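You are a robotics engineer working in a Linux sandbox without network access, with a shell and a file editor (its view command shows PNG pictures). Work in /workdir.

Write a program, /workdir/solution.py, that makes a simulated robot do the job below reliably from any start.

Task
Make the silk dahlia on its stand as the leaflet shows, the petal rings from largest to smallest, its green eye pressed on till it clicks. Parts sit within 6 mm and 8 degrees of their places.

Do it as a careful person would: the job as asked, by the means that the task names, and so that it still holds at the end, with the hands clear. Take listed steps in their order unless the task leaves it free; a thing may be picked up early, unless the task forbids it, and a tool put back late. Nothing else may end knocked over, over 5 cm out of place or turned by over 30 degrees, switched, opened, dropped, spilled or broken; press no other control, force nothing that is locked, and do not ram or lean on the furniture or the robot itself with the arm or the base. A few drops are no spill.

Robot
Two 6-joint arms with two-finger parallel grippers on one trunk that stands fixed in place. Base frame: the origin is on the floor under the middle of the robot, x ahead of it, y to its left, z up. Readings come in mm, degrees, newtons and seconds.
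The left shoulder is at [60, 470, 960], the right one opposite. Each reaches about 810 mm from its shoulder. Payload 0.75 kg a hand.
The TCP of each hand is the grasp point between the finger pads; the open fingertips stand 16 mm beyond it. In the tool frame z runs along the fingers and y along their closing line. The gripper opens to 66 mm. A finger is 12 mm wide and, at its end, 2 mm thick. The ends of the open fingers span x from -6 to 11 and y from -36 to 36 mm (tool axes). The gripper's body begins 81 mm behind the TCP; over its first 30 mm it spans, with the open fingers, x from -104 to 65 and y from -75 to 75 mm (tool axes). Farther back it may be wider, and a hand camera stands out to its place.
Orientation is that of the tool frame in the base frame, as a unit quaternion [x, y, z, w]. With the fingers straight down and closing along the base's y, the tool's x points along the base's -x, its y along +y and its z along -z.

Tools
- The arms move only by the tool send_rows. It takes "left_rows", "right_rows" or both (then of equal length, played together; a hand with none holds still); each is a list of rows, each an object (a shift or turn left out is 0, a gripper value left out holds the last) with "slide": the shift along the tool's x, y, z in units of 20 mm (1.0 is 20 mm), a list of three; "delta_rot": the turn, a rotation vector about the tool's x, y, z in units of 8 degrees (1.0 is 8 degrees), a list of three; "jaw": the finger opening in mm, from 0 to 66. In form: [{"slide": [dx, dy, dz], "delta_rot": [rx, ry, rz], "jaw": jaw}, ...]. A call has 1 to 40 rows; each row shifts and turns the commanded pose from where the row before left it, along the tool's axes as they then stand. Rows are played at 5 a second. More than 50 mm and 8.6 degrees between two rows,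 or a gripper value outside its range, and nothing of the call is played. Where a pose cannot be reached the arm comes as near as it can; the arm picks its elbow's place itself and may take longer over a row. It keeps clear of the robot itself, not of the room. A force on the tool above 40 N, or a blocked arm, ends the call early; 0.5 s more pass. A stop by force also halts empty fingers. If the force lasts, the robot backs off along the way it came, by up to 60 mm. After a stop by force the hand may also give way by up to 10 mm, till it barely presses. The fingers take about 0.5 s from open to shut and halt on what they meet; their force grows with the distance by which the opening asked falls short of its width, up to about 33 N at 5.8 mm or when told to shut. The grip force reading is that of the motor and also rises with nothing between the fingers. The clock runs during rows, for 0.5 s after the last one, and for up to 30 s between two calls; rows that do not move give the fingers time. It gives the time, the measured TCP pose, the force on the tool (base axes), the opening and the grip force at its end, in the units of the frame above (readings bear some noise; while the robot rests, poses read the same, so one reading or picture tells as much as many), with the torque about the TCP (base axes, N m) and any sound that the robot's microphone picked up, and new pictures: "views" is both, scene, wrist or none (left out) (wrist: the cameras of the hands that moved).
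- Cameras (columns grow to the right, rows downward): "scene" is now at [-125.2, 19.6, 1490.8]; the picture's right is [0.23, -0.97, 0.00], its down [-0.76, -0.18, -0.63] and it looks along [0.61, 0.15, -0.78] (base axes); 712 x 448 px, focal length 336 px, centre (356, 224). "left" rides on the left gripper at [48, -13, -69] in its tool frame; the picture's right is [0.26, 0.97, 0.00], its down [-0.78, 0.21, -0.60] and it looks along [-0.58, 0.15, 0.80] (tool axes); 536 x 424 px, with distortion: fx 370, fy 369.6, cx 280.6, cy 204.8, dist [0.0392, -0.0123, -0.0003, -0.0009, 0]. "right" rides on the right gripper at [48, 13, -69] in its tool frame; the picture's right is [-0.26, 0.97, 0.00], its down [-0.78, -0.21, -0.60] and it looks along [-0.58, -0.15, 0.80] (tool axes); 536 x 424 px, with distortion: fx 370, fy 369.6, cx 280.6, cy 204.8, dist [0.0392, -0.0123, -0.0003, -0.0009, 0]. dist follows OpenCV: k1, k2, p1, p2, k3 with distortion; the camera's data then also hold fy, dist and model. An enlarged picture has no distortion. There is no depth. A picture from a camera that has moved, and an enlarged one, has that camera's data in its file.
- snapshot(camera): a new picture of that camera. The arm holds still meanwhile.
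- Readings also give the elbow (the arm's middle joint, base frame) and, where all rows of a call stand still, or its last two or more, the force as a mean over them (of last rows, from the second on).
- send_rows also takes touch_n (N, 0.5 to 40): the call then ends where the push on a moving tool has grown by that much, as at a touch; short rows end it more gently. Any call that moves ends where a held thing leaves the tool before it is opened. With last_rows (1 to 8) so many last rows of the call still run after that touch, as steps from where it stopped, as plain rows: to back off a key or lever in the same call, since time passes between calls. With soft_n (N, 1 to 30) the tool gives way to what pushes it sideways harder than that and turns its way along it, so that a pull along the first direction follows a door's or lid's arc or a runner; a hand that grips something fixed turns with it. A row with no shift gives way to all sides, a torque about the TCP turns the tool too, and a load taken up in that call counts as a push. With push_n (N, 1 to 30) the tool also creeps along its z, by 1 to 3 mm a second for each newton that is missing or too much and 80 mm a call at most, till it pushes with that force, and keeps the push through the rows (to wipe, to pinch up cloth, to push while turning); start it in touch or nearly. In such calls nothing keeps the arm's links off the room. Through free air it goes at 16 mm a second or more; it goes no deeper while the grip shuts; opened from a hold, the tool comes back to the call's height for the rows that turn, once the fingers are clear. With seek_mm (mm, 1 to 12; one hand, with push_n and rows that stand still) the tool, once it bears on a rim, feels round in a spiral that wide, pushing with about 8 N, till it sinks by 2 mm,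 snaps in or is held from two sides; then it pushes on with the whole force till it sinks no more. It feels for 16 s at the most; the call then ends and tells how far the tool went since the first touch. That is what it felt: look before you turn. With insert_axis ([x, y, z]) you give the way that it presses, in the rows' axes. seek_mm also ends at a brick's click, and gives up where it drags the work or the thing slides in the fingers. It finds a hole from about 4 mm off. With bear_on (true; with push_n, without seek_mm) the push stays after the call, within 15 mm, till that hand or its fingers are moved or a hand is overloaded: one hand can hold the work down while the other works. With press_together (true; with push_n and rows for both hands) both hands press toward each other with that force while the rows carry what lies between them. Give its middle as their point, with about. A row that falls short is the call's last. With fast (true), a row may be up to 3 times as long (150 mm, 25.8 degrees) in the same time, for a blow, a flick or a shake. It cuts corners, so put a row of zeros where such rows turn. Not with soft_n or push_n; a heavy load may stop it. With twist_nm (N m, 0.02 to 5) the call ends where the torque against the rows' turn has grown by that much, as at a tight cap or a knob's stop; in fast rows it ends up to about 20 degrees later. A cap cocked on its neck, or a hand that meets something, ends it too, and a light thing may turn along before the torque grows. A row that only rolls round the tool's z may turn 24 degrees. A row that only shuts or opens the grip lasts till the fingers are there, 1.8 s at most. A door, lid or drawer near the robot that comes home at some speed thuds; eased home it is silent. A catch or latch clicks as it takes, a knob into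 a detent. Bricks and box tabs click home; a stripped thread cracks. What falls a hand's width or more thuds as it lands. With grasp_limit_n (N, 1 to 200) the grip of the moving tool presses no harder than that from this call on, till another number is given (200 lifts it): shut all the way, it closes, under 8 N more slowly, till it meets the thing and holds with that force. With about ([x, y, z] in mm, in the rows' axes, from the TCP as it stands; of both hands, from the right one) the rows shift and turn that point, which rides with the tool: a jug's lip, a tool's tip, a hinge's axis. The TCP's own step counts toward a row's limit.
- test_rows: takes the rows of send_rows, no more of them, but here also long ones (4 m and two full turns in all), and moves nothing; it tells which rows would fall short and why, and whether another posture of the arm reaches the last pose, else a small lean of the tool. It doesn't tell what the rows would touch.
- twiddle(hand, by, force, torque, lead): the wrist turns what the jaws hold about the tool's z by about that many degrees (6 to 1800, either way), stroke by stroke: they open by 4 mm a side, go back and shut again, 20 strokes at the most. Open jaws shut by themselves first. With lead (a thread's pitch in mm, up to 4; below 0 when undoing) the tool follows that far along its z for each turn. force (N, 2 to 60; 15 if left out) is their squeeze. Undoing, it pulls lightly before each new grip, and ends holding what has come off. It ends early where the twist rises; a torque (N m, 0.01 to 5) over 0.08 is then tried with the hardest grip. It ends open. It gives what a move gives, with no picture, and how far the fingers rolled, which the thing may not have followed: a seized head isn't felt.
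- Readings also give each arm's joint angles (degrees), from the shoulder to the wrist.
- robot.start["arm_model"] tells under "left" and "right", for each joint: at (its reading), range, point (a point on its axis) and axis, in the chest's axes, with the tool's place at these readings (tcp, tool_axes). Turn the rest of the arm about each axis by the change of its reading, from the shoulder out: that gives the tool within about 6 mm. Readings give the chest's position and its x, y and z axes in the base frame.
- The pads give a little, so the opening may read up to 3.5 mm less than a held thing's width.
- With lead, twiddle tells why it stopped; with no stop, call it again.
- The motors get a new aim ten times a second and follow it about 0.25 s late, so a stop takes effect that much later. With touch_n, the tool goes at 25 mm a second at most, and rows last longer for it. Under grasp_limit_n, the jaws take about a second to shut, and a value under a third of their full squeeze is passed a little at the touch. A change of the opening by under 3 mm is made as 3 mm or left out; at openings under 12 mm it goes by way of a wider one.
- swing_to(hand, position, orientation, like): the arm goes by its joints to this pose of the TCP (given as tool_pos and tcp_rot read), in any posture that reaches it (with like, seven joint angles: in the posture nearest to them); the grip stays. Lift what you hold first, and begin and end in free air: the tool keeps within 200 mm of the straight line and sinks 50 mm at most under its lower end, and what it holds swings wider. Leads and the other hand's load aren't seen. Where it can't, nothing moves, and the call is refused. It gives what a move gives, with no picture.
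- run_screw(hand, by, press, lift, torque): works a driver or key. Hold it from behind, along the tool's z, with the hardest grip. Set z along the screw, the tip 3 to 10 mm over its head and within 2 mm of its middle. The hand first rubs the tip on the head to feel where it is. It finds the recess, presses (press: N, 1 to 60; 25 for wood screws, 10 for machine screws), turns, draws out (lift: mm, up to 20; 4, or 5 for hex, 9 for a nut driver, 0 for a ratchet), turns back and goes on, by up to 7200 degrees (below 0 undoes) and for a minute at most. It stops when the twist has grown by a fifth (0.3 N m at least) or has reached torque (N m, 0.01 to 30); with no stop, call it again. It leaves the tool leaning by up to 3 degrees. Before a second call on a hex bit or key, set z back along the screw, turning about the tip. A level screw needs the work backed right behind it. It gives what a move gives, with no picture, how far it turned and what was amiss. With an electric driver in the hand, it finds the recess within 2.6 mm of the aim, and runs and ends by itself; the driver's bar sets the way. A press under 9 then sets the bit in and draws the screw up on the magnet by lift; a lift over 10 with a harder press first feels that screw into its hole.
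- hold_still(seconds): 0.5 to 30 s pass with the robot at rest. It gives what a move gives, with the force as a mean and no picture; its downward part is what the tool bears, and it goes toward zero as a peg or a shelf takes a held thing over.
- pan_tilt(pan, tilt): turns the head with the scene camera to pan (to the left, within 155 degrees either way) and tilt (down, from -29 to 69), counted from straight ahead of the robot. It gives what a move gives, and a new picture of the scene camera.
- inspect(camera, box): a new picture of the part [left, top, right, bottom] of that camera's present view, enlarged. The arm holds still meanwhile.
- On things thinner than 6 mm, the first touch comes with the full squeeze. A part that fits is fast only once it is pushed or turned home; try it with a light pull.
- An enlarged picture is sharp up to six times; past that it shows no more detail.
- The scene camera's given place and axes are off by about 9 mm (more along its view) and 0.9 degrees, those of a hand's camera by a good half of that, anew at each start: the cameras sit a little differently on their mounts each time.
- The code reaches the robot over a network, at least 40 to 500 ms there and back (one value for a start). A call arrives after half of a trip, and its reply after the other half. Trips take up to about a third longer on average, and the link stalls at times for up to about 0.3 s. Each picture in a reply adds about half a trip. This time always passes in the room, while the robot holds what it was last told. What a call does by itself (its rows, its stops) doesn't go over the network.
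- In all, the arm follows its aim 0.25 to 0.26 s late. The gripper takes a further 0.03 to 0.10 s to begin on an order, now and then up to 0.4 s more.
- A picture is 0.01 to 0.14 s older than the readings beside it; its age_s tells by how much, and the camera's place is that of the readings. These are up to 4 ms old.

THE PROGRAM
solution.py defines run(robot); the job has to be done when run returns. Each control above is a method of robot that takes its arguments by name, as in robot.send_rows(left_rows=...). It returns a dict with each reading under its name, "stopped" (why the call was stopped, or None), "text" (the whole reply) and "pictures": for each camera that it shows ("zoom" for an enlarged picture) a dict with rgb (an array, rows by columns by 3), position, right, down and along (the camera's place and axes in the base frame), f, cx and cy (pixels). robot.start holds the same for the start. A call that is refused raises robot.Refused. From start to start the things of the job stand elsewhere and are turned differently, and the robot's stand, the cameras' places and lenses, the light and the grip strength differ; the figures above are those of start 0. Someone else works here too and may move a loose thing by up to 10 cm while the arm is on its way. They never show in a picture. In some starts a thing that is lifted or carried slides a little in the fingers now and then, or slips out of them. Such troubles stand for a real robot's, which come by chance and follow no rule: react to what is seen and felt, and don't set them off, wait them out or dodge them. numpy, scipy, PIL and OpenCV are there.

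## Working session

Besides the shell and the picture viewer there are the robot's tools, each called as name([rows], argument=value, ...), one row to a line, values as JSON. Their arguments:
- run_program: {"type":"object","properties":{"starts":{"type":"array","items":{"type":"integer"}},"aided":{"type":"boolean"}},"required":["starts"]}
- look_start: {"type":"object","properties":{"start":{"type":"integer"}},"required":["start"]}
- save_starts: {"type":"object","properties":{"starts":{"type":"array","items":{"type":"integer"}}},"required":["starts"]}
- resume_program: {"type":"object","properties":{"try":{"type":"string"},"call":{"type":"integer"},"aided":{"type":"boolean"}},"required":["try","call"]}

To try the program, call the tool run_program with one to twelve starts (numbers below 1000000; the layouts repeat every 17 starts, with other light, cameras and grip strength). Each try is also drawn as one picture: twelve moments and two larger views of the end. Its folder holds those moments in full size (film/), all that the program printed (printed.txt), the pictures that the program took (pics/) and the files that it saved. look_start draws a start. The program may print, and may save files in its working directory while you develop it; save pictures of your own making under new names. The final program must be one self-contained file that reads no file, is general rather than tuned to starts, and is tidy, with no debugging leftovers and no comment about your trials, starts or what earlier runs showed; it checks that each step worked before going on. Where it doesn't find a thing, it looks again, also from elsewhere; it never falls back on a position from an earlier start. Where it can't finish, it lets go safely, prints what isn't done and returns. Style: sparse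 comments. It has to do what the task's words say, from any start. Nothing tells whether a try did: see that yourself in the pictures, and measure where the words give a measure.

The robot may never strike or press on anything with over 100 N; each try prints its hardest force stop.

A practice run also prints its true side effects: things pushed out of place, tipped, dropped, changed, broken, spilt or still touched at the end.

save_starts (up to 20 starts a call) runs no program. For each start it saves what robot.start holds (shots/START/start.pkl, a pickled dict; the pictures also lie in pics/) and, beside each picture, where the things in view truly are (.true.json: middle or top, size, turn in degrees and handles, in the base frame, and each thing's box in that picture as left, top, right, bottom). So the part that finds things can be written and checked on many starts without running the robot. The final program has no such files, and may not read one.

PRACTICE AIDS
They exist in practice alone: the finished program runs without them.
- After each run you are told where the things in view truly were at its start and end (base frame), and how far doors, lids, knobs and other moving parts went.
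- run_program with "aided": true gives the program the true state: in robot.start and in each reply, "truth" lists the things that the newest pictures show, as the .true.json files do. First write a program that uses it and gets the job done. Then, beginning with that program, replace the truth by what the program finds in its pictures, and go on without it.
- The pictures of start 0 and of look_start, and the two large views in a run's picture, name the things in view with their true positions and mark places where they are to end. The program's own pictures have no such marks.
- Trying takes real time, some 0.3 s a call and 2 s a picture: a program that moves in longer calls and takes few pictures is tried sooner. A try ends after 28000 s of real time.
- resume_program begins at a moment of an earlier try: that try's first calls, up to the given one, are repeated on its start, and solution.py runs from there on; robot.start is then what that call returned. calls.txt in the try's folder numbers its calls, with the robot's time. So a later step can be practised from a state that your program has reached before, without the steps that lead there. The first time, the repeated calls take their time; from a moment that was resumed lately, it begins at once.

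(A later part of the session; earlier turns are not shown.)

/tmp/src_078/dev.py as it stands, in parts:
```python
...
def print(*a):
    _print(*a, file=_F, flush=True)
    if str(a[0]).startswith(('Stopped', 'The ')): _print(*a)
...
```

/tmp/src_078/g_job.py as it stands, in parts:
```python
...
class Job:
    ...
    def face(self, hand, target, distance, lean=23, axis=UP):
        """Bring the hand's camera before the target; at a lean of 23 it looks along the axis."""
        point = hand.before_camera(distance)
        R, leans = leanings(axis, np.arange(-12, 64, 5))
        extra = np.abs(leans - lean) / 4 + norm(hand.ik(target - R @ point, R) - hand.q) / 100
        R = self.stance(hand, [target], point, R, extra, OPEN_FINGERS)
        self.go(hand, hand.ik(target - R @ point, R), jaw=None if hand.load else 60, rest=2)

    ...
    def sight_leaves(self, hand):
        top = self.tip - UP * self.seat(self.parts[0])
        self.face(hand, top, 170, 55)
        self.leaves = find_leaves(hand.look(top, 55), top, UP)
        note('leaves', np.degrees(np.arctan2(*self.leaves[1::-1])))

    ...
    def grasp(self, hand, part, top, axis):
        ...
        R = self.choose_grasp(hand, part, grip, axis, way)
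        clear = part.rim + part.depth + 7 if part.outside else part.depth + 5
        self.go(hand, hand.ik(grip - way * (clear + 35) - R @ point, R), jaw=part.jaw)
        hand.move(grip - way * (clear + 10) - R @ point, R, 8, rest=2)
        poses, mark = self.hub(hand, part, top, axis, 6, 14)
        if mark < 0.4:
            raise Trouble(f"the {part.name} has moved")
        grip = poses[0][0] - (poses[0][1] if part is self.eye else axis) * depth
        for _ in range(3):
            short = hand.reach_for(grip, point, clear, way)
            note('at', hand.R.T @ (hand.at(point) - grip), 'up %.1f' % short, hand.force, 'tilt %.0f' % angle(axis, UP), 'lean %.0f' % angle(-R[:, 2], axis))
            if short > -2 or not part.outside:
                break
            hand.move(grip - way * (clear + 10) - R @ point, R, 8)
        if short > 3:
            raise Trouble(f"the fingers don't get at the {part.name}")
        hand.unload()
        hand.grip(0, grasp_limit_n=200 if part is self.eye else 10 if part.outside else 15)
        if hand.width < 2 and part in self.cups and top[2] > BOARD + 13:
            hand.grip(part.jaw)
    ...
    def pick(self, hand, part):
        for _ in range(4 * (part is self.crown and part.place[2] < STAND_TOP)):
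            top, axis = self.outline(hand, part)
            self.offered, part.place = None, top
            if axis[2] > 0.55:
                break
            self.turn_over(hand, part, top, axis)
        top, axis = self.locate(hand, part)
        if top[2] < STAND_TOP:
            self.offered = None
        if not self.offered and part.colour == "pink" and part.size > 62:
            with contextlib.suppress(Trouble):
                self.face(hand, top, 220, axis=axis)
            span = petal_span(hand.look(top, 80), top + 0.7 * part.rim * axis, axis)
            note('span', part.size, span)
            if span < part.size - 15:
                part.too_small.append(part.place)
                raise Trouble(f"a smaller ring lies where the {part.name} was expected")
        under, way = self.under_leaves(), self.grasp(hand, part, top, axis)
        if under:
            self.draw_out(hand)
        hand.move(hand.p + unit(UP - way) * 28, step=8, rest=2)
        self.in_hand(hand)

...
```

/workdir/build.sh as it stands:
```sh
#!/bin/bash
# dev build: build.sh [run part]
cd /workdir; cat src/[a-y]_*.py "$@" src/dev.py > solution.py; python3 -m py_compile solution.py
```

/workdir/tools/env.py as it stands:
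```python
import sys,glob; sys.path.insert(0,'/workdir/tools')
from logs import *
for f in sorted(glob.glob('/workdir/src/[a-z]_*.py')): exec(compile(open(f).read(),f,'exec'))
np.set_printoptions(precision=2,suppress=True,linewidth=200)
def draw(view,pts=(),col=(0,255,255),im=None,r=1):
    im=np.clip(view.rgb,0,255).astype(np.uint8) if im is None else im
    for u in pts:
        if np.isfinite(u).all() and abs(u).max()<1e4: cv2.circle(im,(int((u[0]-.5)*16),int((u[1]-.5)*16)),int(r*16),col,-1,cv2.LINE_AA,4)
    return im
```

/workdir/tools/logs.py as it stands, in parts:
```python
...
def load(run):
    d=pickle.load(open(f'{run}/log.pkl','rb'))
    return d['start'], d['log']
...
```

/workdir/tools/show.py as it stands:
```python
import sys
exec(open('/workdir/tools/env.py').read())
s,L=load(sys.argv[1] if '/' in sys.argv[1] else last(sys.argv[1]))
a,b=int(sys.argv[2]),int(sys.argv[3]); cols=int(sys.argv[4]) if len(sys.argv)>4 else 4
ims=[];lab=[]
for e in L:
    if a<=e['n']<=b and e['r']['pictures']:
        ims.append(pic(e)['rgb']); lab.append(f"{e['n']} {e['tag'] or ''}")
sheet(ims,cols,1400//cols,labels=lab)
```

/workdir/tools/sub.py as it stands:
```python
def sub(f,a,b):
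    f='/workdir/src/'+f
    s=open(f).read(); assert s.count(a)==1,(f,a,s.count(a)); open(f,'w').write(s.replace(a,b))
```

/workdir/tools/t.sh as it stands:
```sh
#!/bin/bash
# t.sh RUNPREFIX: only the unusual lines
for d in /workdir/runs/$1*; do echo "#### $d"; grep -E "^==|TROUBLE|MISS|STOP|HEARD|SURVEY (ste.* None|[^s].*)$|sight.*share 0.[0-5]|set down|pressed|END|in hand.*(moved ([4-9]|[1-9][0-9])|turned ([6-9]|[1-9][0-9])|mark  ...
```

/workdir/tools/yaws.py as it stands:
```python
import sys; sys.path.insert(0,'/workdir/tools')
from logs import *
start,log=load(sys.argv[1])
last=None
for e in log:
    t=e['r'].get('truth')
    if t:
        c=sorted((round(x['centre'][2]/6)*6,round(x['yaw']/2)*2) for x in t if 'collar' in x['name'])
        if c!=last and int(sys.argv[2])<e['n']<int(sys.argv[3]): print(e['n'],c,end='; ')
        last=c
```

View /tmp/m.png

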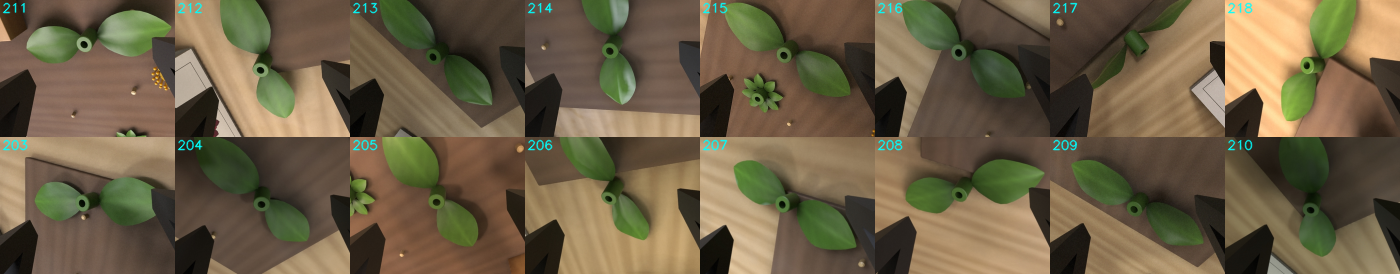

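```bash
cd /workdir && python3 - <<'E'
import sys; sys.path.insert(0,'tools')
from sub import sub
sub('g_job.py','''        if not self.offered and part.colour == "pink" and part.size > 62:
            with contextlib.suppress(Trouble):
                self.face(hand, top, 220, axis=axis)
            span''','''        if not self.offered and part.size > 62:
            with contextlib.suppress(Trouble):
                self.face(hand, top, 220, axis=axis)
        if not self.offered and part.size > 62 and part.colour == "pink":
            span''')
sub('g_job.py','''        self.face(hand, top, 170, 55)
        self.leaves =''','''        self.face(hand, top, 230, 35)
        self.leaves =''')
E
cat > tools/collars.py <<'E'


_put = Job.put_on
def put_on(self, part):
    if part in self.parts[:2]:
        _put(self, part)
Job.put_on = put_on
E
./build.sh tools/collars.py; sed -n '/== put_on ..eye/,$p' runs/080_start211/notes.txt | grep -v SURVEY | cut -c1-150
```

```text
== put_on ['eye']
  [726]    view [-5.65  6.12 -1.06] tilt 0 0 mark 0.96
  [729]    view [-5.52  6.04 -0.19] tilt 0 0 mark 0.99
  [741] at [-0.82 -0.64  2.03] up -2.1 [-3.  -1.4  1. ] tilt 0 lean 6
  [752] at [-0.43  0.31  3.62] up -3.6 [0.2 0.3 1. ] tilt 0 lean 6
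  [763] at [-0.71 -0.27  3.38] up -3.4 [ 0.2 -0.4  1.4] tilt 0 lean 6
  [765] TROUBLE the eye is not in the fingers
  [786]    view [-5.59  6.16 -1.5 ] tilt 1 1 mark 0.93
  [789]    view [-5.74  6.01  0.13] tilt 1 1 mark 1.00
  [801] at [-0.86 -0.12  4.37] up -4.4 [-8.5 -2.5 -0.1] tilt 0 lean 6
  [817] at [-0.15 -0.83  5.45] up -5.4 [4.4 1.2 0.7] tilt 0 lean 6
  [833] at [-0.99  0.03  2.1 ] up -2.2 [-0.5  0.3  1.3] tilt 0 lean 6
  [835] TROUBLE the eye is not in the fingers
  [857]    view [-5.75  6.36 -1.15] tilt 0 0 mark 0.99
  [860]    view [-5.39  5.97  0.15] tilt 1 1 mark 0.99
  [870] at [-0.32  0.67  0.32] up -0.3 [-0.9  0.3  0.5] tilt 0 lean 6
  [872] in hand [ 1.71  0.18 10.53] moved 1.3 turned 0.3 lean 5.9 side 0.0 seen 5.4 1.3 mark 0.86 15.0
  [872]    covered 7.1 reached 7.5
  [874] in hand [ 0.69 -0.17 11.46] moved 1.4 turned 2.0 lean 3.9 side 0.0 seen 1.1 -0.5 mark 0.82 15.0
  [874] TROUBLE a place is out of the right hand's reach
  [879] set down eye [ 525.5  -449.5   748.28] tilt 10
  [906]    view [ 6.11  1.67 -8.96] tilt 1 1 mark 1.00
  [909]    view [ 5.74  1.89 -7.54] tilt 2 2 mark 0.94
  [919] at [-1.07  0.28  2.3 ] up -2.5 [-1.  -0.7  1.1] tilt 0 lean 33
  [929] at [-1.59  0.54  3.23] up -3.6 [-1.3  1.5  1.1] tilt 0 lean 33
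  [939] at [-0.1  -0.54  0.58] up -0.5 [-2.4  0.   2.1] tilt 0 lean 33
  [941] in hand [ 3.62  0.06 11.74] moved 0.6 turned 0.2 lean 32.5 side 0.0 seen 32.1 5.6 mark 0.69 14.7
  [941]    covered 5.9 reached 8.1
  [943] in hand [ 3.43 -0.01 12.28] moved 0.6 turned 0.0 lean 32.5 side 0.0 seen 32.7 0.5 mark 0.77 14.7
  [946] in hand [ 3.97  0.24 10.64] moved 1.7 turned 0.0 lean 32.5 side 0.0 seen 36.0 11.8 mark 0.46 14.7
  [952] in hand [ 3.66  0.05 11.67] moved 1.1 turned 0.0 lean 32.5 side 0.0 seen 32.5 1.2 mark 0.70 14.7
  [966] HEARD snap
  [966] pressed [ -0.07   0.36 -11.25] [ 1.3  2.5 12. ]
  [972] top eye dz 1.0 miss 0.7 share 0.76
END calls 980 cpu 108
rss 520
```

```bash
cd /workdir && python3 - <<'E'
import sys,re; sys.path.insert(0,'/workdir/tools')
from logs import *
start,log=load('runs/080_start211')
for n in list(range(732,768)):
    e=log[n-1]; r=e['r']
    t=[x for x in r.get('truth') or [] if 'eye' in x['name']]
    print(n,e['call'][:4],np.round(r['right_tool_pos'],1),r['right_gripper_width'],r['right_grasp_force'],np.round(r['right_contact_force'],0),t[0]['centre'] if t else '')
E
python3 tools/show.py runs/080_start211 724 872 8
```

```text
Traceback (most recent call last):
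  File "<stdin>", line 7, in <module>
KeyError: 'right_tool_pos'
```

```bash
cd /workdir && python3 - <<'E'
import sys,re; sys.path.insert(0,'/workdir/tools')
from logs import *
start,log=load('runs/080_start211')
for n in list(range(732,768)):
    e=log[n-1]; r=e['r']
    if 'right_tool_pos' not in r: continue
    t=[x for x in r.get('truth') or [] if 'eye' in x['name']]
    print(n,e['call'][:4],np.round(r['right_tool_pos'],1),r['right_gripper_width'],r['right_grasp_force'],np.round(r['right_contact_force'],0),t[0]['centre'] if t else '')
E
```

```text
733 send [ 639.1 -313.   788.1] 29.1 0.0 [-2. -1.  0.] [641.0, -313.0, 755.0]
734 send [ 639.6 -312.8  786.9] 29.1 0.0 [2. 0. 1.] [641.0, -313.0, 755.0]
735 send [ 638.8 -313.   784.2] 29.1 0.1 [2. 0. 1.] [641.0, -313.0, 755.0]
736 send [ 638.1 -313.2  782.2] 29.1 0.2 [2. 1. 1.] [641.0, -313.0, 755.0]
737 send [ 636.9 -313.8  775.9] 29.1 0.1 [-5. -1.  3.] [641.0, -313.0, 755.0]
738 send [ 637.3 -314.4  774.8] 29.1 0.1 [-6. -2.  2.] [641.0, -313.0, 755.0]
739 send [ 641.3 -312.3  774.7] 29.1 0.1 [3. 0. 1.] [641.0, -313.0, 755.0]
740 send [ 637.5 -314.4  771. ] 29.1 0.1 [-7. -2.  1.] [641.0, -313.0, 755.0]
741 send [ 638.4 -312.7  770.8] 29.1 0.2 [-3. -1.  1.] [641.0, -313.0, 755.0]
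742 send [ 640.6 -312.7  798.8] 29.1 0.1 [ 4.  1. -2.] [641.0, -313.0, 755.0]
743 send [ 641.3 -312.6  795.7] 29.1 0.0 [ 8.  2. -0.] [641.0, -313.0, 755.0]
744 send [ 640.7 -313.2  794.2] 29.1 0.2 [-9. -2.  0.] [641.0, -313.0, 755.0]
745 send [ 640.6 -312.6  786.9] 29.1 0.0 [-4. -1.  2.] [641.0, -313.0, 755.0]
746 send [ 637.  -313.6  782.6] 29.1 0.0 [-7. -2.  0.] [641.0, -313.0, 755.0]
747 send [ 638.6 -313.7  782.4] 29.1 0.1 [-1.  1.  1.] [641.0, -313.0, 755.0]
748 send [ 639.1 -313.6  782.3] 29.1 0.1 [ 0. -0.  0.] [641.0, -313.0, 755.0]
749 send [ 639.4 -313.8  779.8] 29.1 0.1 [-3. -2.  2.] [641.0, -313.0, 755.0]
750 send [ 640.8 -313.2  778.2] 29.1 0.0 [ 1. -0.  1.] [641.0, -313.0, 755.0]
751 send [ 636.7 -312.7  769.3] 29.1 0.1 [-9. -2.  2.] [641.0, -313.0, 755.0]
752 send [ 638.6 -313.7  769.2] 29.1 0.0 [0. 0. 1.] [641.0, -313.0, 755.0]
753 send [ 638.1 -313.3  792.7] 29.1 0.1 [ 3.  1. -2.] [641.0, -313.0, 755.0]
754 send [ 639.3 -312.9  793.6] 29.1 0.1 [ 0.  1. -2.] [641.0, -313.0, 755.0]
755 send [ 642.6 -311.9  793.7] 29.1 0.1 [5. 2. 1.] [641.0, -313.0, 755.0]
756 send [ 640.6 -313.4  789.8] 29.1 0.1 [-0. -1.  0.] [641.0, -313.0, 755.0]
757 send [ 638.9 -313.1  786.2] 29.1 0.0 [-6. -2.  0.] [641.0, -313.0, 755.0]
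758 send [ 637.7 -313.6  781.2] 29.1 0.0 [-4. -1.  1.] [641.0, -313.0, 755.0]
759 send [ 638.9 -313.1  780.1] 29.1 0.1 [-4. -1.  2.] [641.0, -313.0, 755.0]
760 send [ 639.6 -313.   776.6] 29.1 0.1 [-2. -1.  2.] [641.0, -313.0, 755.0]
761 send [ 640.8 -312.7  774.4] 29.1 0.0 [0. 0. 2.] [641.0, -313.0, 755.0]
762 send [ 636.  -314.1  769.3] 29.1 0.1 [-6. -2.  1.] [641.0, -313.0, 755.0]
763 send [ 638.4 -313.1  769.4] 29.1 0.1 [ 0. -0.  1.] [641.0, -313.0, 755.0]
764 send [ 637.8 -313.6  794.7] 29.1 0.0 [-1.  1. -3.] [641.0, -313.0, 755.0]
765 send [ 639.5 -313.3  798.4] 0.0 19.4 [-2.  0. -1.] [641.0, -313.0, 755.0]
766 send [ 639.7 -313.3  798.8] 0.0 19.1 [-3. -1. -1.] [641.0, -313.0, 755.0]
767 send [ 639.8 -313.1  799.2] 0.0 19.0 [-1. -1. -1.] [641.0, -313.0, 755.0]
```

View /tmp/m.png

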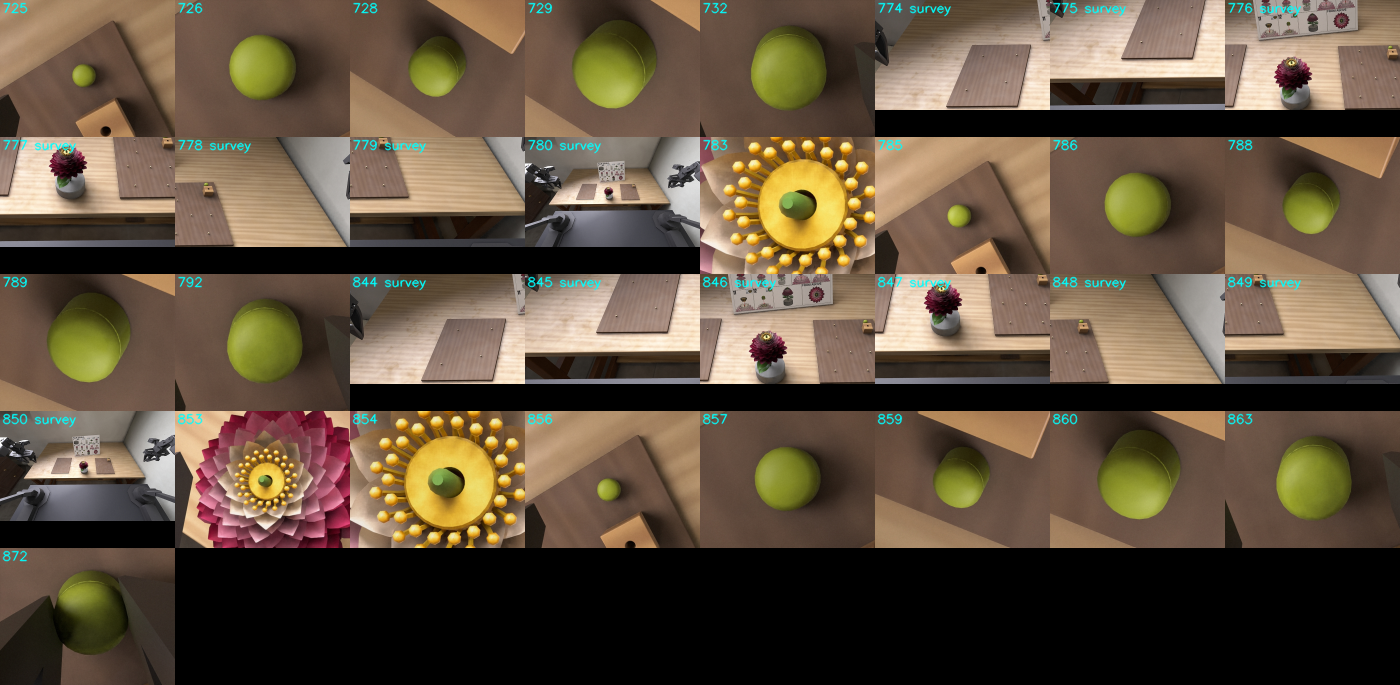

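```bash
cd /workdir && python3 - <<'E'
import sys; sys.path.insert(0,'tools')
from sub import sub
sub('g_job.py','''        for _ in range(3):
            short = hand.reach_for''','''        for last in (False, False, True):
            short = hand.reach_for''')
sub('g_job.py','''            if short > -2 or not part.outside:''','''            if short > -2 or last or not part.outside:''')
E
./build.sh tools/collars.py
```

```text
(no output)
```

run_program(starts=[217,212,218,202], aided=true)

```text
start 217: the program ran to its end; ended at 447 s after 280 calls; force stops 0; side effects: none; picture: runs/081_start217/film.png
truly, at the start (base frame, mm): flower stand middle [378.0, 20.0, 760.0], turned -20.0 degrees; dahlia stem middle [502.0, -308.0, 837.0], turned -90.0 degrees; dahlia leaf collar middle [463.0, -190.0, 757.0], turned -90.0 degrees; dahlia leaf collar middle [579.0, -160.0, 751.0], turned 91.0 degrees; dahlia calyx middle [255.0, -353.0, 749.0], turned -8.0 degrees; petal ring middle [530.0, 422.0, 754.0], turned 68.0 degrees; petal ring middle [381.0, 241.0, 758.0], turned -79.0 degrees; petal ring middle [364.0, 373.0, 760.0], turned 115.0 degrees; petal ring middle [516.0, 252.0, 761.0], turned -79.0 degrees; petal ring middle [295.0, -112.0, 762.0], turned 135.0 degrees; petal ring middle [296.0, -227.0, 760.0], turned 45.0 degrees; stamen crown middle [536.0, -264.0, 755.0], turned 96.0 degrees; flower eye middle [310.0, -297.0, 755.0], turned 57.0 degrees; dahlia parts board middle [419.0, 311.0, 747.0], turned -79.0 degrees; dahlia trimmings board middle [415.0, -230.0, 757.0], turned -90.0 degrees; dahlia leaflet middle [739.0, 70.0, 873.0], turned -85.0 degrees
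truly, at the end (base frame, mm): flower stand middle [378.0, 20.0, 760.0], turned -20.0 degrees; dahlia stem middle [378.0, 18.0, 835.0], turned -20.0 degrees; dahlia leaf collar middle [378.0, 18.0, 811.0], turned 80.0 degrees; dahlia leaf collar middle [378.0, 18.0, 829.0], turned 78.0 degrees; dahlia calyx middle [255.0, -353.0, 749.0], turned -8.0 degrees; petal ring middle [530.0, 422.0, 754.0], turned 68.0 degrees; petal ring middle [381.0, 241.0, 758.0], turned -79.0 degrees; petal ring middle [364.0, 373.0, 760.0], turned 115.0 degrees; petal ring middle [516.0, 252.0, 761.0], turned -79.0 degrees; petal ring middle [295.0, -112.0, 762.0], turned 135.0 degrees; petal ring middle [296.0, -227.0, 760.0], turned 45.0 degrees; stamen crown middle [536.0, -264.0, 755.0], turned 96.0 degrees; flower eye middle [310.0, -297.0, 755.0], turned 57.0 degrees; dahlia parts board middle [419.0, 311.0, 747.0], turned -79.0 degrees

start 212: the program ran to its end; ended at 520 s after 279 calls; force stops 0; side effects: none; picture: runs/081_start212/film.png
truly, at the start (base frame, mm): flower stand middle [469.0, -54.0, 760.0], turned -163.0 degrees; dahlia stem middle [552.0, -358.0, 837.0], turned -90.0 degrees; dahlia leaf collar middle [513.0, -240.0, 757.0], turned -90.0 degrees; dahlia leaf collar middle [613.0, -176.0, 757.0], turned 93.0 degrees; dahlia calyx middle [441.0, -162.0, 754.0], turned 95.0 degrees; petal ring middle [590.0, 420.0, 754.0], turned -49.0 degrees; petal ring middle [424.0, 172.0, 756.0], turned 95.0 degrees; petal ring middle [330.0, 310.0, 760.0], turned 22.0 degrees; petal ring middle [594.0, 184.0, 761.0], turned 129.0 degrees; petal ring middle [355.0, -181.0, 762.0], turned 101.0 degrees; petal ring middle [459.0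, -412.0, 754.0], turned 140.0 degrees; stamen crown middle [621.0, -350.0, 752.0], turned 120.0 degrees; flower eye middle [369.0, -290.0, 755.0], turned 102.0 degrees; dahlia trimmings board middle [465.0, -280.0, 757.0], turned -90.0 degrees; dahlia parts board middle [474.0, 300.0, 747.0], turned -89.0 degrees
truly, at the end (base frame, mm): flower stand middle [469.0, -54.0, 760.0], turned -163.0 degrees; dahlia stem middle [468.0, -54.0, 835.0], turned -82.0 degrees; dahlia leaf collar middle [469.0, -53.0, 811.0], turned 64.0 degrees; dahlia leaf collar middle [468.0, -54.0, 829.0], turned 61.0 degrees; dahlia calyx middle [441.0, -162.0, 754.0], turned 95.0 degrees; petal ring middle [590.0, 420.0, 754.0], turned -49.0 degrees; petal ring middle [424.0, 172.0, 756.0], turned 95.0 degrees; petal ring middle [330.0, 310.0, 760.0], turned 22.0 degrees; petal ring middle [594.0, 184.0, 761.0], turned 129.0 degrees; petal ring middle [355.0, -181.0, 762.0], turned 101.0 degrees; petal ring middle [459.0, -412.0, 754.0], turned 141.0 degrees; stamen crown middle [622.0, -349.0, 751.0], turned 120.0 degrees; flower eye middle [369.0, -290.0, 755.0], turned 102.0 degrees; dahlia parts board middle [474.0, 300.0, 747.0], turned -89.0 degrees

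start 218: the program ran to its end; ended at 698 s after 347 calls; force stops 0; side effects: none; picture: runs/081_start218/film.png
truly, at the start (base frame, mm): flower stand middle [392.0, 73.0, 760.0], turned 16.0 degrees; dahlia stem middle [552.0, -258.0, 837.0], turned -90.0 degrees; dahlia leaf collar middle [327.0, -309.0, 749.0], turned -4.0 degrees; dahlia leaf collar middle [593.0, -151.0, 757.0], turned 114.0 degrees; dahlia calyx middle [497.0, -93.0, 754.0], turned -120.0 degrees; petal ring middle [599.0, 510.0, 754.0], turned -91.0 degrees; petal ring middle [384.0, 259.0, 754.0], turned -108.0 degrees; petal ring middle [335.0, 464.0, 760.0], turned -133.0 degrees; petal ring middle [581.0, 309.0, 761.0], turned 169.0 degrees; petal ring middle [303.0, -124.0, 756.0], turned 54.0 degrees; petal ring middle [360.0, -225.0, 760.0], turned -90.0 degrees; stamen crown middle [459.0, -305.0, 752.0], turned -174.0 degrees; flower eye middle [600.0, -277.0, 755.0], turned 94.0 degrees; dahlia trimmings board middle [465.0, -180.0, 757.0], turned -90.0 degrees; dahlia parts board middle [474.0, 396.0, 747.0], turned -86.0 degrees
truly, at the end (base frame, mm): flower stand middle [392.0, 73.0, 760.0], turned 16.0 degrees; dahlia stem middle [392.0, 72.0, 835.0], turned -94.0 degrees; dahlia leaf collar middle [392.0, 72.0, 829.0], turned -180.0 degrees; dahlia leaf collar middle [392.0, 72.0, 811.0], turned -179.0 degrees; dahlia calyx middle [497.0, -93.0, 754.0], turned -120.0 degrees; petal ring middle [599.0, 510.0, 754.0], turned -91.0 degrees; petal ring middle [384.0, 259.0, 754.0], turned -108.0 degrees; petal ring middle [335.0, 464.0, 760.0], turned -133.0 degrees; petal ring middle [581.0, 309.0, 761.0], turned 169.0 degrees; petal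 ring middle [303.0, -124.0, 756.0], turned 54.0 degrees; petal ring middle [360.0, -225.0, 760.0], turned -90.0 degrees; stamen crown middle [459.0, -305.0, 752.0], turned -174.0 degrees; dahlia parts board middle [474.0, 396.0, 747.0], turned -86.0 degrees

start 202: the program ran to its end; ended at 606 s after 333 calls; force stops 0; side effects: none; picture: runs/081_start202/film.png
truly, at the start (base frame, mm): flower stand middle [380.0, 71.0, 760.0], turned 163.0 degrees; dahlia stem middle [562.0, -280.0, 837.0], turned -89.0 degrees; dahlia leaf collar middle [522.0, -162.0, 757.0], turned -89.0 degrees; dahlia leaf collar middle [589.0, -162.0, 757.0], turned -89.0 degrees; dahlia calyx middle [438.0, -98.0, 754.0], turned 44.0 degrees; petal ring middle [510.0, 406.0, 754.0], turned -5.0 degrees; petal ring middle [347.0, 308.0, 758.0], turned -96.0 degrees; petal ring middle [307.0, 464.0, 760.0], turned 43.0 degrees; petal ring middle [517.0, 267.0, 758.0], turned -109.0 degrees; petal ring middle [355.0, -89.0, 762.0], turned 89.0 degrees; petal ring middle [384.0, -311.0, 760.0], turned 25.0 degrees; stamen crown middle [487.0, -279.0, 755.0], turned 152.0 degrees; flower eye middle [388.0, -243.0, 755.0], turned -38.0 degrees; dahlia trimmings board middle [474.0, -203.0, 757.0], turned -89.0 degrees
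truly, at the end (base frame, mm): flower stand middle [380.0, 71.0, 760.0], turned 163.0 degrees; dahlia stem middle [380.0, 71.0, 835.0], turned -23.0 degrees; dahlia leaf collar middle [380.0, 71.0, 811.0], turned -9.0 degrees; dahlia leaf collar middle [380.0, 71.0, 829.0], turned -9.0 degrees; dahlia calyx middle [437.0, -99.0, 754.0], turned 44.0 degrees; petal ring middle [510.0, 406.0, 754.0], turned -5.0 degrees; petal ring middle [347.0, 308.0, 758.0], turned -96.0 degrees; petal ring middle [307.0, 464.0, 760.0], turned 43.0 degrees; petal ring middle [517.0, 267.0, 758.0], turned -109.0 degrees; petal ring middle [354.0, -90.0, 762.0], turned 89.0 degrees; petal ring middle [383.0, -311.0, 760.0], turned 25.0 degrees; stamen crown middle [486.0, -279.0, 755.0], turned 152.0 degrees; flower eye middle [386.0, -244.0, 755.0], turned -38.0 degrees; dahlia parts board middle [443.0, 397.0, 747.0], turned -90.0 degrees
```

```bash
cd /workdir && ./build.sh && cp -r src /tmp/src_081
```

```text
(no output)
```

run_program(starts=[219,220,221,222,223,224,225,226], aided=true)

```text
start 219: the program ran to its end; ended at 1321 s after 774 calls; force stops 0; side effects: none; picture: runs/082_start219/film.png
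truly, at the start (base frame, mm): flower stand middle [380.0, 71.0, 760.0], turned 163.0 degrees; dahlia stem middle [562.0, -280.0, 837.0], turned -89.0 degrees; dahlia leaf collar middle [522.0, -162.0, 757.0], turned -89.0 degrees; dahlia leaf collar middle [589.0, -162.0, 757.0], turned -89.0 degrees; dahlia calyx middle [438.0, -98.0, 754.0], turned 44.0 degrees; petal ring middle [510.0, 406.0, 754.0], turned -5.0 degrees; petal ring middle [347.0, 308.0, 758.0], turned -96.0 degrees; petal ring middle [307.0, 464.0, 760.0], turned 43.0 degrees; petal ring middle [517.0, 267.0, 758.0], turned -109.0 degrees; petal ring middle [355.0, -89.0, 762.0], turned 89.0 degrees; petal ring middle [384.0, -311.0, 760.0], turned 25.0 degrees; stamen crown middle [487.0, -279.0, 755.0], turned 152.0 degrees; flower eye middle [388.0, -243.0, 755.0], turned -38.0 degrees; dahlia trimmings board middle [474.0, -203.0, 757.0], turned -89.0 degrees; dahlia parts board middle [443.0, 397.0, 747.0], turned -90.0 degrees
truly, at the end (base frame, mm): flower stand middle [380.0, 71.0, 760.0], turned 163.0 degrees; dahlia leaf collar middle [379.0, 70.0, 811.0], turned -19.0 degrees; dahlia leaf collar middle [379.0, 70.0, 829.0], turned -8.0 degrees; dahlia calyx middle [379.0, 69.0, 844.0], turned -10.0 degrees; petal ring middle [378.0, 69.0, 856.0], turned -62.0 degrees; petal ring middle [378.0, 69.0, 869.0], turned 167.0 degrees; petal ring middle [378.0, 69.0, 881.0], turned -85.0 degrees; petal ring middle [378.0, 69.0, 891.0], turned 49.0 degrees; petal ring middle [377.0, 69.0, 900.0], turned -27.0 degrees; petal ring middle [377.0, 68.0, 907.0], turned -109.0 degrees; stamen crown middle [377.0, 68.0, 911.0], turned -78.0 degrees; flower eye middle [377.0, 68.0, 921.0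], turned -179.0 degrees; dahlia parts board middle [443.0, 397.0, 747.0], turned -90.0 degrees

start 220: the program ran to its end; ended at 1303 s after 803 calls; force stops 0; side effects: none; picture: runs/082_start220/film.png
truly, at the start (base frame, mm): flower stand middle [483.0, -13.0, 760.0], turned -55.0 degrees; dahlia stem middle [552.0, -308.0, 837.0], turned -90.0 degrees; dahlia leaf collar middle [513.0, -190.0, 757.0], turned -90.0 degrees; dahlia leaf collar middle [596.0, -194.0, 757.0], turned -74.0 degrees; dahlia calyx middle [445.0, -150.0, 754.0], turned -90.0 degrees; petal ring middle [517.0, 416.0, 754.0], turned -6.0 degrees; petal ring middle [339.0, 277.0, 758.0], turned 142.0 degrees; petal ring middle [350.0, 424.0, 760.0], turned -20.0 degrees; petal ring middle [531.0, 216.0, 761.0], turned -93.0 degrees; petal ring middle [324.0, -200.0, 762.0], turned -97.0 degrees; petal ring middle [372.0, -347.0, 760.0], turned 133.0 degrees; stamen crown middle [585.0, -360.0, 750.0], turned 158.0 degrees; flower eye middle [447.0, -336.0, 755.0], turned -54.0 degrees; dahlia trimmings board middle [465.0, -230.0, 757.0], turned -90.0 degrees; dahlia parts board middle [472.0, 336.0, 747.0], turned -96.0 degrees
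truly, at the end (base frame, mm): flower stand middle [483.0, -13.0, 760.0], turned -55.0 degrees; dahlia leaf collar middle [482.0, -13.0, 811.0], turned -12.0 degrees; dahlia leaf collar middle [481.0, -13.0, 829.0], turned -10.0 degrees; dahlia calyx middle [481.0, -12.0, 844.0], turned -170.0 degrees; petal ring middle [481.0, -12.0, 856.0], turned 92.0 degrees; petal ring middle [480.0, -12.0, 869.0], turned -38.0 degrees; petal ring middle [481.0, -12.0, 881.0], turned 134.0 degrees; petal ring middle [480.0, -12.0, 891.0], turned -4.0 degrees; petal ring middle [480.0, -11.0, 900.0], turned 101.0 degrees; petal ring middle [479.0, -12.0, 907.0], turned -37.0 degrees; stamen crown middle [479.0, -11.0, 911.0], turned -149.0 degrees; flower eye middle [480.0, -12.0, 921.0], turned 141.0 degrees; dahlia parts board middle [472.0, 336.0, 747.0], turned -96.0 degrees

start 221: the program ran to its end; ended at 1589 s after 809 calls; force stops 0; side effects: none; picture: runs/082_start221/film.png
truly, at the start (base frame, mm): flower stand middle [484.0, -75.0, 760.0], turned 155.0 degrees; dahlia stem middle [652.0, -358.0, 837.0], turned -90.0 degrees; dahlia leaf collar middle [613.0, -240.0, 757.0], turned -90.0 degrees; dahlia leaf collar middle [710.0, -249.0, 757.0], turned 178.0 degrees; dahlia calyx middle [520.0, -244.0, 754.0], turned -176.0 degrees; petal ring middle [636.0, 403.0, 751.0], turned 94.0 degrees; petal ring middle [502.0, 157.0, 757.0], turned 125.0 degrees; petal ring middle [457.0, 392.0, 760.0], turned 159.0 degrees; petal ring middle [661.0, 165.0, 761.0], turned 29.0 degrees; petal ring middle [436.0, -332.0, 762.0], turned -141.0 degrees; petal ring middle [714.0, -317.0, 760.0], turned 15.0 degrees; stamen crown middle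 [552.0, -406.0, 752.0], turned 108.0 degrees; flower eye middle [502.0, -316.0, 755.0], turned -178.0 degrees; dahlia trimmings board middle [565.0, -280.0, 757.0], turned -90.0 degrees; dahlia parts board middle [567.0, 278.0, 747.0], turned -93.0 degrees
truly, at the end (base frame, mm): flower stand middle [484.0, -75.0, 760.0], turned 155.0 degrees; dahlia leaf collar middle [482.0, -75.0, 829.0], turned -42.0 degrees; dahlia leaf collar middle [483.0, -75.0, 811.0], turned 147.0 degrees; petal ring middle [482.0, -75.0, 856.0], turned -35.0 degrees; petal ring middle [482.0, -75.0, 869.0], turned 153.0 degrees; petal ring middle [481.0, -76.0, 881.0], turned -80.0 degrees; petal ring middle [481.0, -75.0, 891.0], turned 33.0 degrees; petal ring middle [481.0, -76.0, 900.0], turned 132.0 degrees; petal ring middle [480.0, -76.0, 907.0], turned 98.0 degrees; stamen crown middle [480.0, -75.0, 911.0], turned -24.0 degrees; flower eye middle [481.0, -76.0, 921.0], turned 21.0 degrees

start 222: the program ran to its end; ended at 1650 s after 793 calls; force stops 0; side effects: none; picture: runs/082_start222/film.png
truly, at the start (base frame, mm): flower stand middle [397.0, -22.0, 760.0], turned 150.0 degrees; dahlia stem middle [570.0, -413.0, 837.0], turned -90.0 degrees; dahlia leaf collar middle [532.0, -295.0, 757.0], turned -90.0 degrees; dahlia leaf collar middle [599.0, -295.0, 757.0], turned -90.0 degrees; dahlia calyx middle [464.0, -254.0, 754.0], turned -90.0 degrees; petal ring middle [564.0, 324.0, 754.0], turned -108.0 degrees; petal ring middle [366.0, 146.0, 758.0], turned -164.0 degrees; petal ring middle [299.0, 351.0, 757.0], turned -160.0 degrees; petal ring middle [561.0, 175.0, 761.0], turned -135.0 degrees; petal ring middle [349.0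, -265.0, 762.0], turned 27.0 degrees; petal ring middle [418.0, -447.0, 760.0], turned 105.0 degrees; stamen crown middle [523.0, -434.0, 755.0], turned 156.0 degrees; flower eye middle [593.0, -478.0, 747.0], turned -56.0 degrees; dahlia parts board middle [452.0, 232.0, 747.0], turned -93.0 degrees; dahlia trimmings board middle [483.0, -334.0, 757.0], turned -90.0 degrees; dahlia leaflet middle [753.0, -85.0, 873.0], turned -89.0 degrees
truly, at the end (base frame, mm): flower stand middle [397.0, -22.0, 760.0], turned 150.0 degrees; dahlia leaf collar middle [397.0, -21.0, 811.0], turned 34.0 degrees; dahlia leaf collar middle [397.0, -21.0, 829.0], turned 24.0 degrees; petal ring middle [396.0, -21.0, 856.0], turned -1.0 degrees; petal ring middle [395.0, -20.0, 869.0], turned 14.0 degrees; petal ring middle [396.0, -20.0, 881.0], turned 32.0 degrees; petal ring middle [396.0, -20.0, 891.0], turned -158.0 degrees; petal ring middle [395.0, -20.0, 900.0], turned -48.0 degrees; petal ring middle [395.0, -20.0, 907.0], turned -103.0 degrees; stamen crown middle [395.0, -20.0, 911.0], turned -147.0 degrees; flower eye middle [395.0, -19.0, 921.0], turned 99.0 degrees; dahlia trimmings board middle [483.0, -335.0, 757.0], turned -90.0 degrees

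start 223: the program ran to its end; ended at 1382 s after 829 calls; force stops 0; side effects: none; picture: runs/082_start223/film.png
truly, at the start (base frame, mm): flower stand middle [486.0, 19.0, 760.0], turned 12.0 degrees; dahlia stem middle [557.0, -357.0, 837.0], turned -85.0 degrees; dahlia leaf collar middle [531.0, -148.0, 751.0], turned -73.0 degrees; dahlia leaf collar middle [600.0, -186.0, 757.0], turned -76.0 degrees; dahlia calyx middle [531.0, -261.0, 754.0], turned -49.0 degrees; petal ring middle [546.0, 415.0, 754.0], turned 118.0 degrees; petal ring middle [350.0, 174.0, 756.0], turned -91.0 degrees; petal ring middle [315.0, 353.0, 758.0], turned -79.0 degrees; petal ring middle [541.0, 198.0, 761.0], turned -84.0 degrees; petal ring middle [321.0, -212.0, 762.0], turned -65.0 degrees; petal ring middle [379.0, -329.0, 760.0], turned -65.0 degrees; stamen crown middle [391.0, -391.0, 755.0], turned 117.0 degrees; flower eye middle [536.0, -320.0, 755.0], turned 82.0 degrees; dahlia trimmings board middle [464.0, -287.0, 757.0], turned -85.0 degrees; dahlia parts board middle [471.0, 299.0, 747.0], turned -91.0 degrees; dahlia leaflet middle [757.0, 7.0, 873.0], turned -92.0 degrees
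truly, at the end (base frame, mm): flower stand middle [486.0, 19.0, 760.0], turned 12.0 degrees; dahlia leaf collar middle [484.0, 18.0, 811.0], turned -41.0 degrees; dahlia leaf collar middle [484.0, 19.0, 829.0], turned -40.0 degrees; petal ring middle [484.0, 18.0, 856.0], turned 119.0 degrees; petal ring middle [483.0, 18.0, 869.0], turned -22.0 degrees; petal ring middle [483.0, 18.0, 881.0], turned 15.0 degrees; petal ring middle [482.0, 18.0, 891.0], turned -72.0 degrees; petal ring middle [482.0, 18.0, 900.0], turned 103.0 degrees; petal ring middle [483.0, 18.0, 907.0], turned 123.0 degrees; stamen crown middle [482.0, 18.0, 911.0], turned -73.0 degrees; flower eye middle [482.0, 18.0, 921.0], turned -173.0 degrees; dahlia parts board middle [471.0, 299.0, 747.0], turned -91.0 degrees; dahlia trimmings board middle [464.0, -287.0, 757.0], turned -85.0 degrees

start 224: the program ran to its end; ended at 1600 s after 805 calls; force stops 0; side effects: none; picture: runs/082_start224/film.png
truly, at the start (base frame, mm): flower stand middle [493.0, 19.0, 760.0], turned -158.0 degrees; dahlia stem middle [552.0, -358.0, 837.0], turned -90.0 degrees; dahlia leaf collar middle [331.0, -362.0, 757.0], turned -92.0 degrees; dahlia leaf collar middle [609.0, -172.0, 757.0], turned 76.0 degrees; dahlia calyx middle [495.0, -223.0, 754.0], turned -100.0 degrees; petal ring middle [528.0, 413.0, 753.0], turned 37.0 degrees; petal ring middle [399.0, 179.0, 758.0], turned 96.0 degrees; petal ring middle [328.0, 416.0, 759.0], turned 157.0 degrees; petal ring middle [550.0, 214.0, 761.0], turned -90.0 degrees; petal ring middle [317.0, -190.0, 762.0], turned -174.0 degrees; petal ring middle [626.0, -332.0, 754.0], turned -90.0 degrees; stamen crown middle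 [555.0, -305.0, 755.0], turned 24.0 degrees; flower eye middle [477.0, -354.0, 755.0], turned -81.0 degrees; dahlia parts board middle [465.0, 290.0, 747.0], turned -90.0 degrees; dahlia trimmings board middle [465.0, -280.0, 757.0], turned -90.0 degrees
truly, at the end (base frame, mm): flower stand middle [493.0, 19.0, 760.0], turned -158.0 degrees; dahlia leaf collar middle [492.0, 19.0, 811.0], turned 128.0 degrees; dahlia leaf collar middle [491.0, 19.0, 829.0], turned 132.0 degrees; petal ring middle [491.0, 19.0, 856.0], turned -102.0 degrees; petal ring middle [490.0, 19.0, 869.0], turned -140.0 degrees; petal ring middle [490.0, 18.0, 881.0], turned 4.0 degrees; petal ring middle [489.0, 18.0, 891.0], turned 5.0 degrees; petal ring middle [489.0, 19.0, 900.0], turned -8.0 degrees; petal ring middle [489.0, 19.0, 907.0], turned -97.0 degrees; stamen crown middle [489.0, 19.0, 911.0], turned 128.0 degrees; flower eye middle [489.0, 18.0, 921.0], turned 69.0 degrees; dahlia trimmings board middle [465.0, -280.0, 757.0], turned -90.0 degrees

start 225: the program ran to its end; ended at 1457 s after 746 calls; force stops 0; side effects: none; picture: runs/082_start225/film.png
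truly, at the start (base frame, mm): flower stand middle [424.0, 56.0, 760.0], turned -79.0 degrees; dahlia stem middle [552.0, -358.0, 837.0], turned -90.0 degrees; dahlia leaf collar middle [331.0, -198.0, 757.0], turned -51.0 degrees; dahlia leaf collar middle [629.0, -363.0, 750.0], turned 121.0 degrees; dahlia calyx middle [499.0, -215.0, 754.0], turned -71.0 degrees; petal ring middle [497.0, 380.0, 754.0], turned -93.0 degrees; petal ring middle [308.0, 212.0, 758.0], turned 86.0 degrees; petal ring middle [322.0, 419.0, 760.0], turned -175.0 degrees; petal ring middle [446.0, 226.0, 761.0], turned 35.0 degrees; petal ring middle [592.0, -167.0, 762.0], turned -107.0 degrees; petal ring middle [377.0, -298.0, 760.0], turned -77.0 degrees; stamen crown middle [534.0, -398.0, 755.0], turned -158.0 degrees; flower eye middle [480.0, -369.0, 755.0], turned 17.0 degrees; dahlia trimmings board middle [465.0, -280.0, 757.0], turned -90.0 degrees; dahlia parts board middle [446.0, 306.0, 747.0], turned -93.0 degrees
truly, at the end (base frame, mm): flower stand middle [424.0, 56.0, 760.0], turned -79.0 degrees; dahlia leaf collar middle [425.0, 55.0, 811.0], turned 131.0 degrees; dahlia leaf collar middle [425.0, 55.0, 829.0], turned 131.0 degrees; petal ring middle [426.0, 55.0, 856.0], turned -164.0 degrees; petal ring middle [426.0, 55.0, 869.0], turned -41.0 degrees; petal ring middle [426.0, 54.0, 881.0], turned -114.0 degrees; petal ring middle [426.0, 54.0, 891.0], turned 84.0 degrees; petal ring middle [426.0, 53.0, 900.0], turned -48.0 degrees; petal ring middle [427.0, 53.0, 907.0], turned 145.0 degrees; stamen crown middle [427.0, 53.0, 911.0], turned 176.0 degrees; flower eye middle [426.0, 53.0, 921.0], turned 137.0 degrees; dahlia parts board middle [446.0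, 306.0, 747.0], turned -93.0 degrees

start 226: the program ran to its end; ended at 1370 s after 791 calls; force stops 0; side effects: none; picture: runs/082_start226/film.png
truly, at the start (base frame, mm): flower stand middle [405.0, -38.0, 760.0], turned -141.0 degrees; dahlia stem middle [558.0, -400.0, 837.0], turned -89.0 degrees; dahlia leaf collar middle [516.0, -283.0, 757.0], turned -89.0 degrees; dahlia leaf collar middle [583.0, -281.0, 757.0], turned -89.0 degrees; dahlia calyx middle [447.0, -244.0, 754.0], turned -89.0 degrees; petal ring middle [580.0, 367.0, 754.0], turned 178.0 degrees; petal ring middle [378.0, 138.0, 758.0], turned 118.0 degrees; petal ring middle [408.0, 365.0, 760.0], turned 174.0 degrees; petal ring middle [559.0, 180.0, 761.0], turned -61.0 degrees; petal ring middle [305.0, -257.0, 756.0], turned 18.0 degrees; petal ring middle [366.0, -424.0, 760.0], turned -12.0 degrees; stamen crown middle [465.0, -462.0, 747.0], turned -39.0 degrees; flower eye middle [514.0, -370.0, 755.0], turned 52.0 degrees; dahlia trimmings board middle [469.0, -324.0, 757.0], turned -89.0 degrees; dahlia parts board middle [448.0, 256.0, 747.0], turned -88.0 degrees
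truly, at the end (base frame, mm): flower stand middle [405.0, -38.0, 760.0], turned -141.0 degrees; dahlia leaf collar middle [405.0, -38.0, 811.0], turned -155.0 degrees; dahlia leaf collar middle [406.0, -38.0, 829.0], turned 24.0 degrees; petal ring middle [406.0, -38.0, 856.0], turned 69.0 degrees; petal ring middle [407.0, -39.0, 869.0], turned -122.0 degrees; petal ring middle [406.0, -39.0, 881.0], turned 10.0 degrees; petal ring middle [407.0, -39.0, 891.0], turned -102.0 degrees; petal ring middle [408.0, -40.0, 900.0], turned 138.0 degrees; petal ring middle [408.0, -39.0, 907.0], turned 150.0 degrees; stamen crown middle [408.0, -40.0, 911.0], turned -79.0 degrees; flower eye middle [407.0, -40.0, 921.0], turned 98.0 degrees; dahlia trimmings board middle [468.0, -324.0, 757.0], turned -89.0 degrees; dahlia parts board middle [448.0, 255.0, 747.0], turned -88.0 degrees
```

```bash
cd /workdir && for s in 219 221 222; do echo "== $s"; grep -E "leaves|askew|top (first|second|calyx)" runs/082_start$s/notes.txt | cut -c1-40; python3 tools/yaws.py runs/082_start$s 200 900 | tr ';' '\n' | awk '{k=$0; sub(/^ *[0-9]+ /,"",k); gsub(/\([0-9]+,/,"(",k); if(k!=l)print; l=k}' | head -14 | tr '\n' ';'; echo; done;  tools/t.sh 082 120 | grep -v -E "pressed|END|sight stand" | awk '/^==/{h=$0;next}{if(h && !/^####/){print h};h="";print}' | cut -c1-125
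```

```text
== 219
  [242] top first leaf collar dz 1.9 mis
  [244] leaves -19.000000000000025
  [268] askew 0.8943075736156294
  [296] askew 0.8897154618975404
  [299] askew 5.573213575802236
  [324] top second leaf collar dz 2.0 mi
  [373] top calyx dz 1.6 miss 0.7 share 
216 [(756, -88), (780, -88)]; 218 [(756, -88), (1008, 52)]; 219 [(756, -88), (972, -20)]; 269 [(810, -20), (1008, 64)]; 270 [(810, -20), (972, -20)]; 278 [(810, -20), (936, -18)]; 279 [(810, -20), (936, -20)]; 282 [(810, -20), (936, -18)]; 283 [(810, -20), (936, -20)]; 284 [(810, -20), (936, -18)]; 288 [(810, -20), (930, -20)]; 291 [(810, -18), (930, -16)]; 294 [(810, -18), (1110, 92)]; 298 [(810, -18), (966, -12)];
== 221
  [238] top first leaf collar dz 1.9 mis
  [240] leaves -36.999999999999986
  [264] askew 2.430192802314669
  [297] top second leaf collar dz 2.1 mi
  [345] top calyx dz 1.1 miss 0.4 share 
212 [(756, -90), (780, 178)]; 214 [(756, -90), (972, 144)]; 261 [(756, -92), (810, 144)]; 265 [(810, 144), (972, -42)]; 294 [(810, 146), (828, -42)]; 337 [(810, 148), (828, -40)]; 394 [(810, 150), (828, -38)]; 396 [(810, 148), (828, -40)]; 443 [(810, 152), (828, -36)]; 444 [(810, 152), (828, -38)]; 445 [(810, 150), (828, -38)]; 598 [(810, 148), (828, -40)]; 795 [(810, 146), (828, -42)]; 797 [(810, 148), (828, -42)];
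== 222
  [231] top first leaf collar dz 1.1 mis
  [233] leaves -145.0
  [260] askew 179.73589115682614
  [285] top second leaf collar dz 1.0 mi
  [330] top calyx dz 1.6 miss 0.2 share 
201 [(756, -90), (786, -90)]; 203 [(756, -90), (984, 64)]; 204 [(756, -90), (972, 36)]; 259 [(780, -92), (810, 36)]; 261 [(810, 36), (1032, 56)]; 262 [(810, 36), (972, 24)]; 531 [(810, 34), (828, 24)]; 536 [(810, 36), (828, 24)]; 676 [(810, 34), (828, 24)]; 776 [(810, 36), (828, 24)]; 777 [(810, 34), (828, 24)]; 780 [(810, 36), (828, 24)]; 782 [(810, 34), (828, 24)]; ;
#### /workdir/runs/082_start219
== set_stem []
  [136]    sight stem's tip [ 565.59 -274.66  925.83] share 0.58
== put_on ['second leaf collar']
  [291] MISS [ 2.08  2.86 -2.34] [1.3 3.  6.8]
  [299] in hand [ 6.66  0.31 10.19] moved 1.9 turned 21.5 lean 58.0 side 0.0 seen 57.9 0.3 mark 0.78 12.2
== put_on ['48 mm ring']
  [651] in hand [ 4.02  1.08 22.6 ] moved 4.5 turned 2.1 lean 39.3 side -2.5 seen 38.9 -4.0 mark 0.70 45.0
#### /workdir/runs/082_start220
== calibrate ['left']
  [31] TROUBLE the 124 mm ring did not serve to calibrate the left arm
#### /workdir/runs/082_start221
== put_on ['82 mm ring']
  [524] TROUBLE the 82 mm ring has to be taken anew
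  [526] set down 82 mm ring [425.5   50.5  744.56] tilt 0
#### /workdir/runs/082_start222
== put_on ['eye']
  [708] in hand [-6.94 -3.49 27.76] moved 5.7 turned 3.0 lean -140.3 side -0.5 seen -145.4 -17.6 mark 0.56 14.2
  [708] TROUBLE the eye has to be taken anew
  [713] set down eye [ 400.5  -149.5   749.31] tilt 102
#### /workdir/runs/082_start223
== set_stem []
  [175] MISS
  [203] MISS
#### /workdir/runs/082_start224
== put_on ['first leaf collar']
  [204] in hand [ 5.11  0.08 14.97] moved 5.2 turned 4.5 lean 36.8 side 0.0 seen 35.4 0.7 mark 0.79 11.3
== put_on ['eye']
  [753] MISS [ 1.47  1.23 -2.6 ] [ 2.1  2.4 10.3]
#### /workdir/runs/082_start225
#### /workdir/runs/082_start226
== put_on ['first leaf collar']
  [208] in hand [ 2.   -0.16 14.26] moved 4.7 turned 1.0 lean 39.5 side 0.0 seen 41.5 -0.2 mark 0.80 11.4
  [209] HEARD thud
  [209] STOP stopped in row 28 (right hand): the held thing left the tool; the commanded pose is now the measured one
  [209] TROUBLE stopped in row 28 (right hand): the held thing left the tool; the commanded pose is now the measured one
  [265] in hand [ 3.94 -0.28  9.43] moved 2.3 turned 7.5 lean 24.2 side 0.0 seen 23.2 -1.0 mark 0.88 12.2
```

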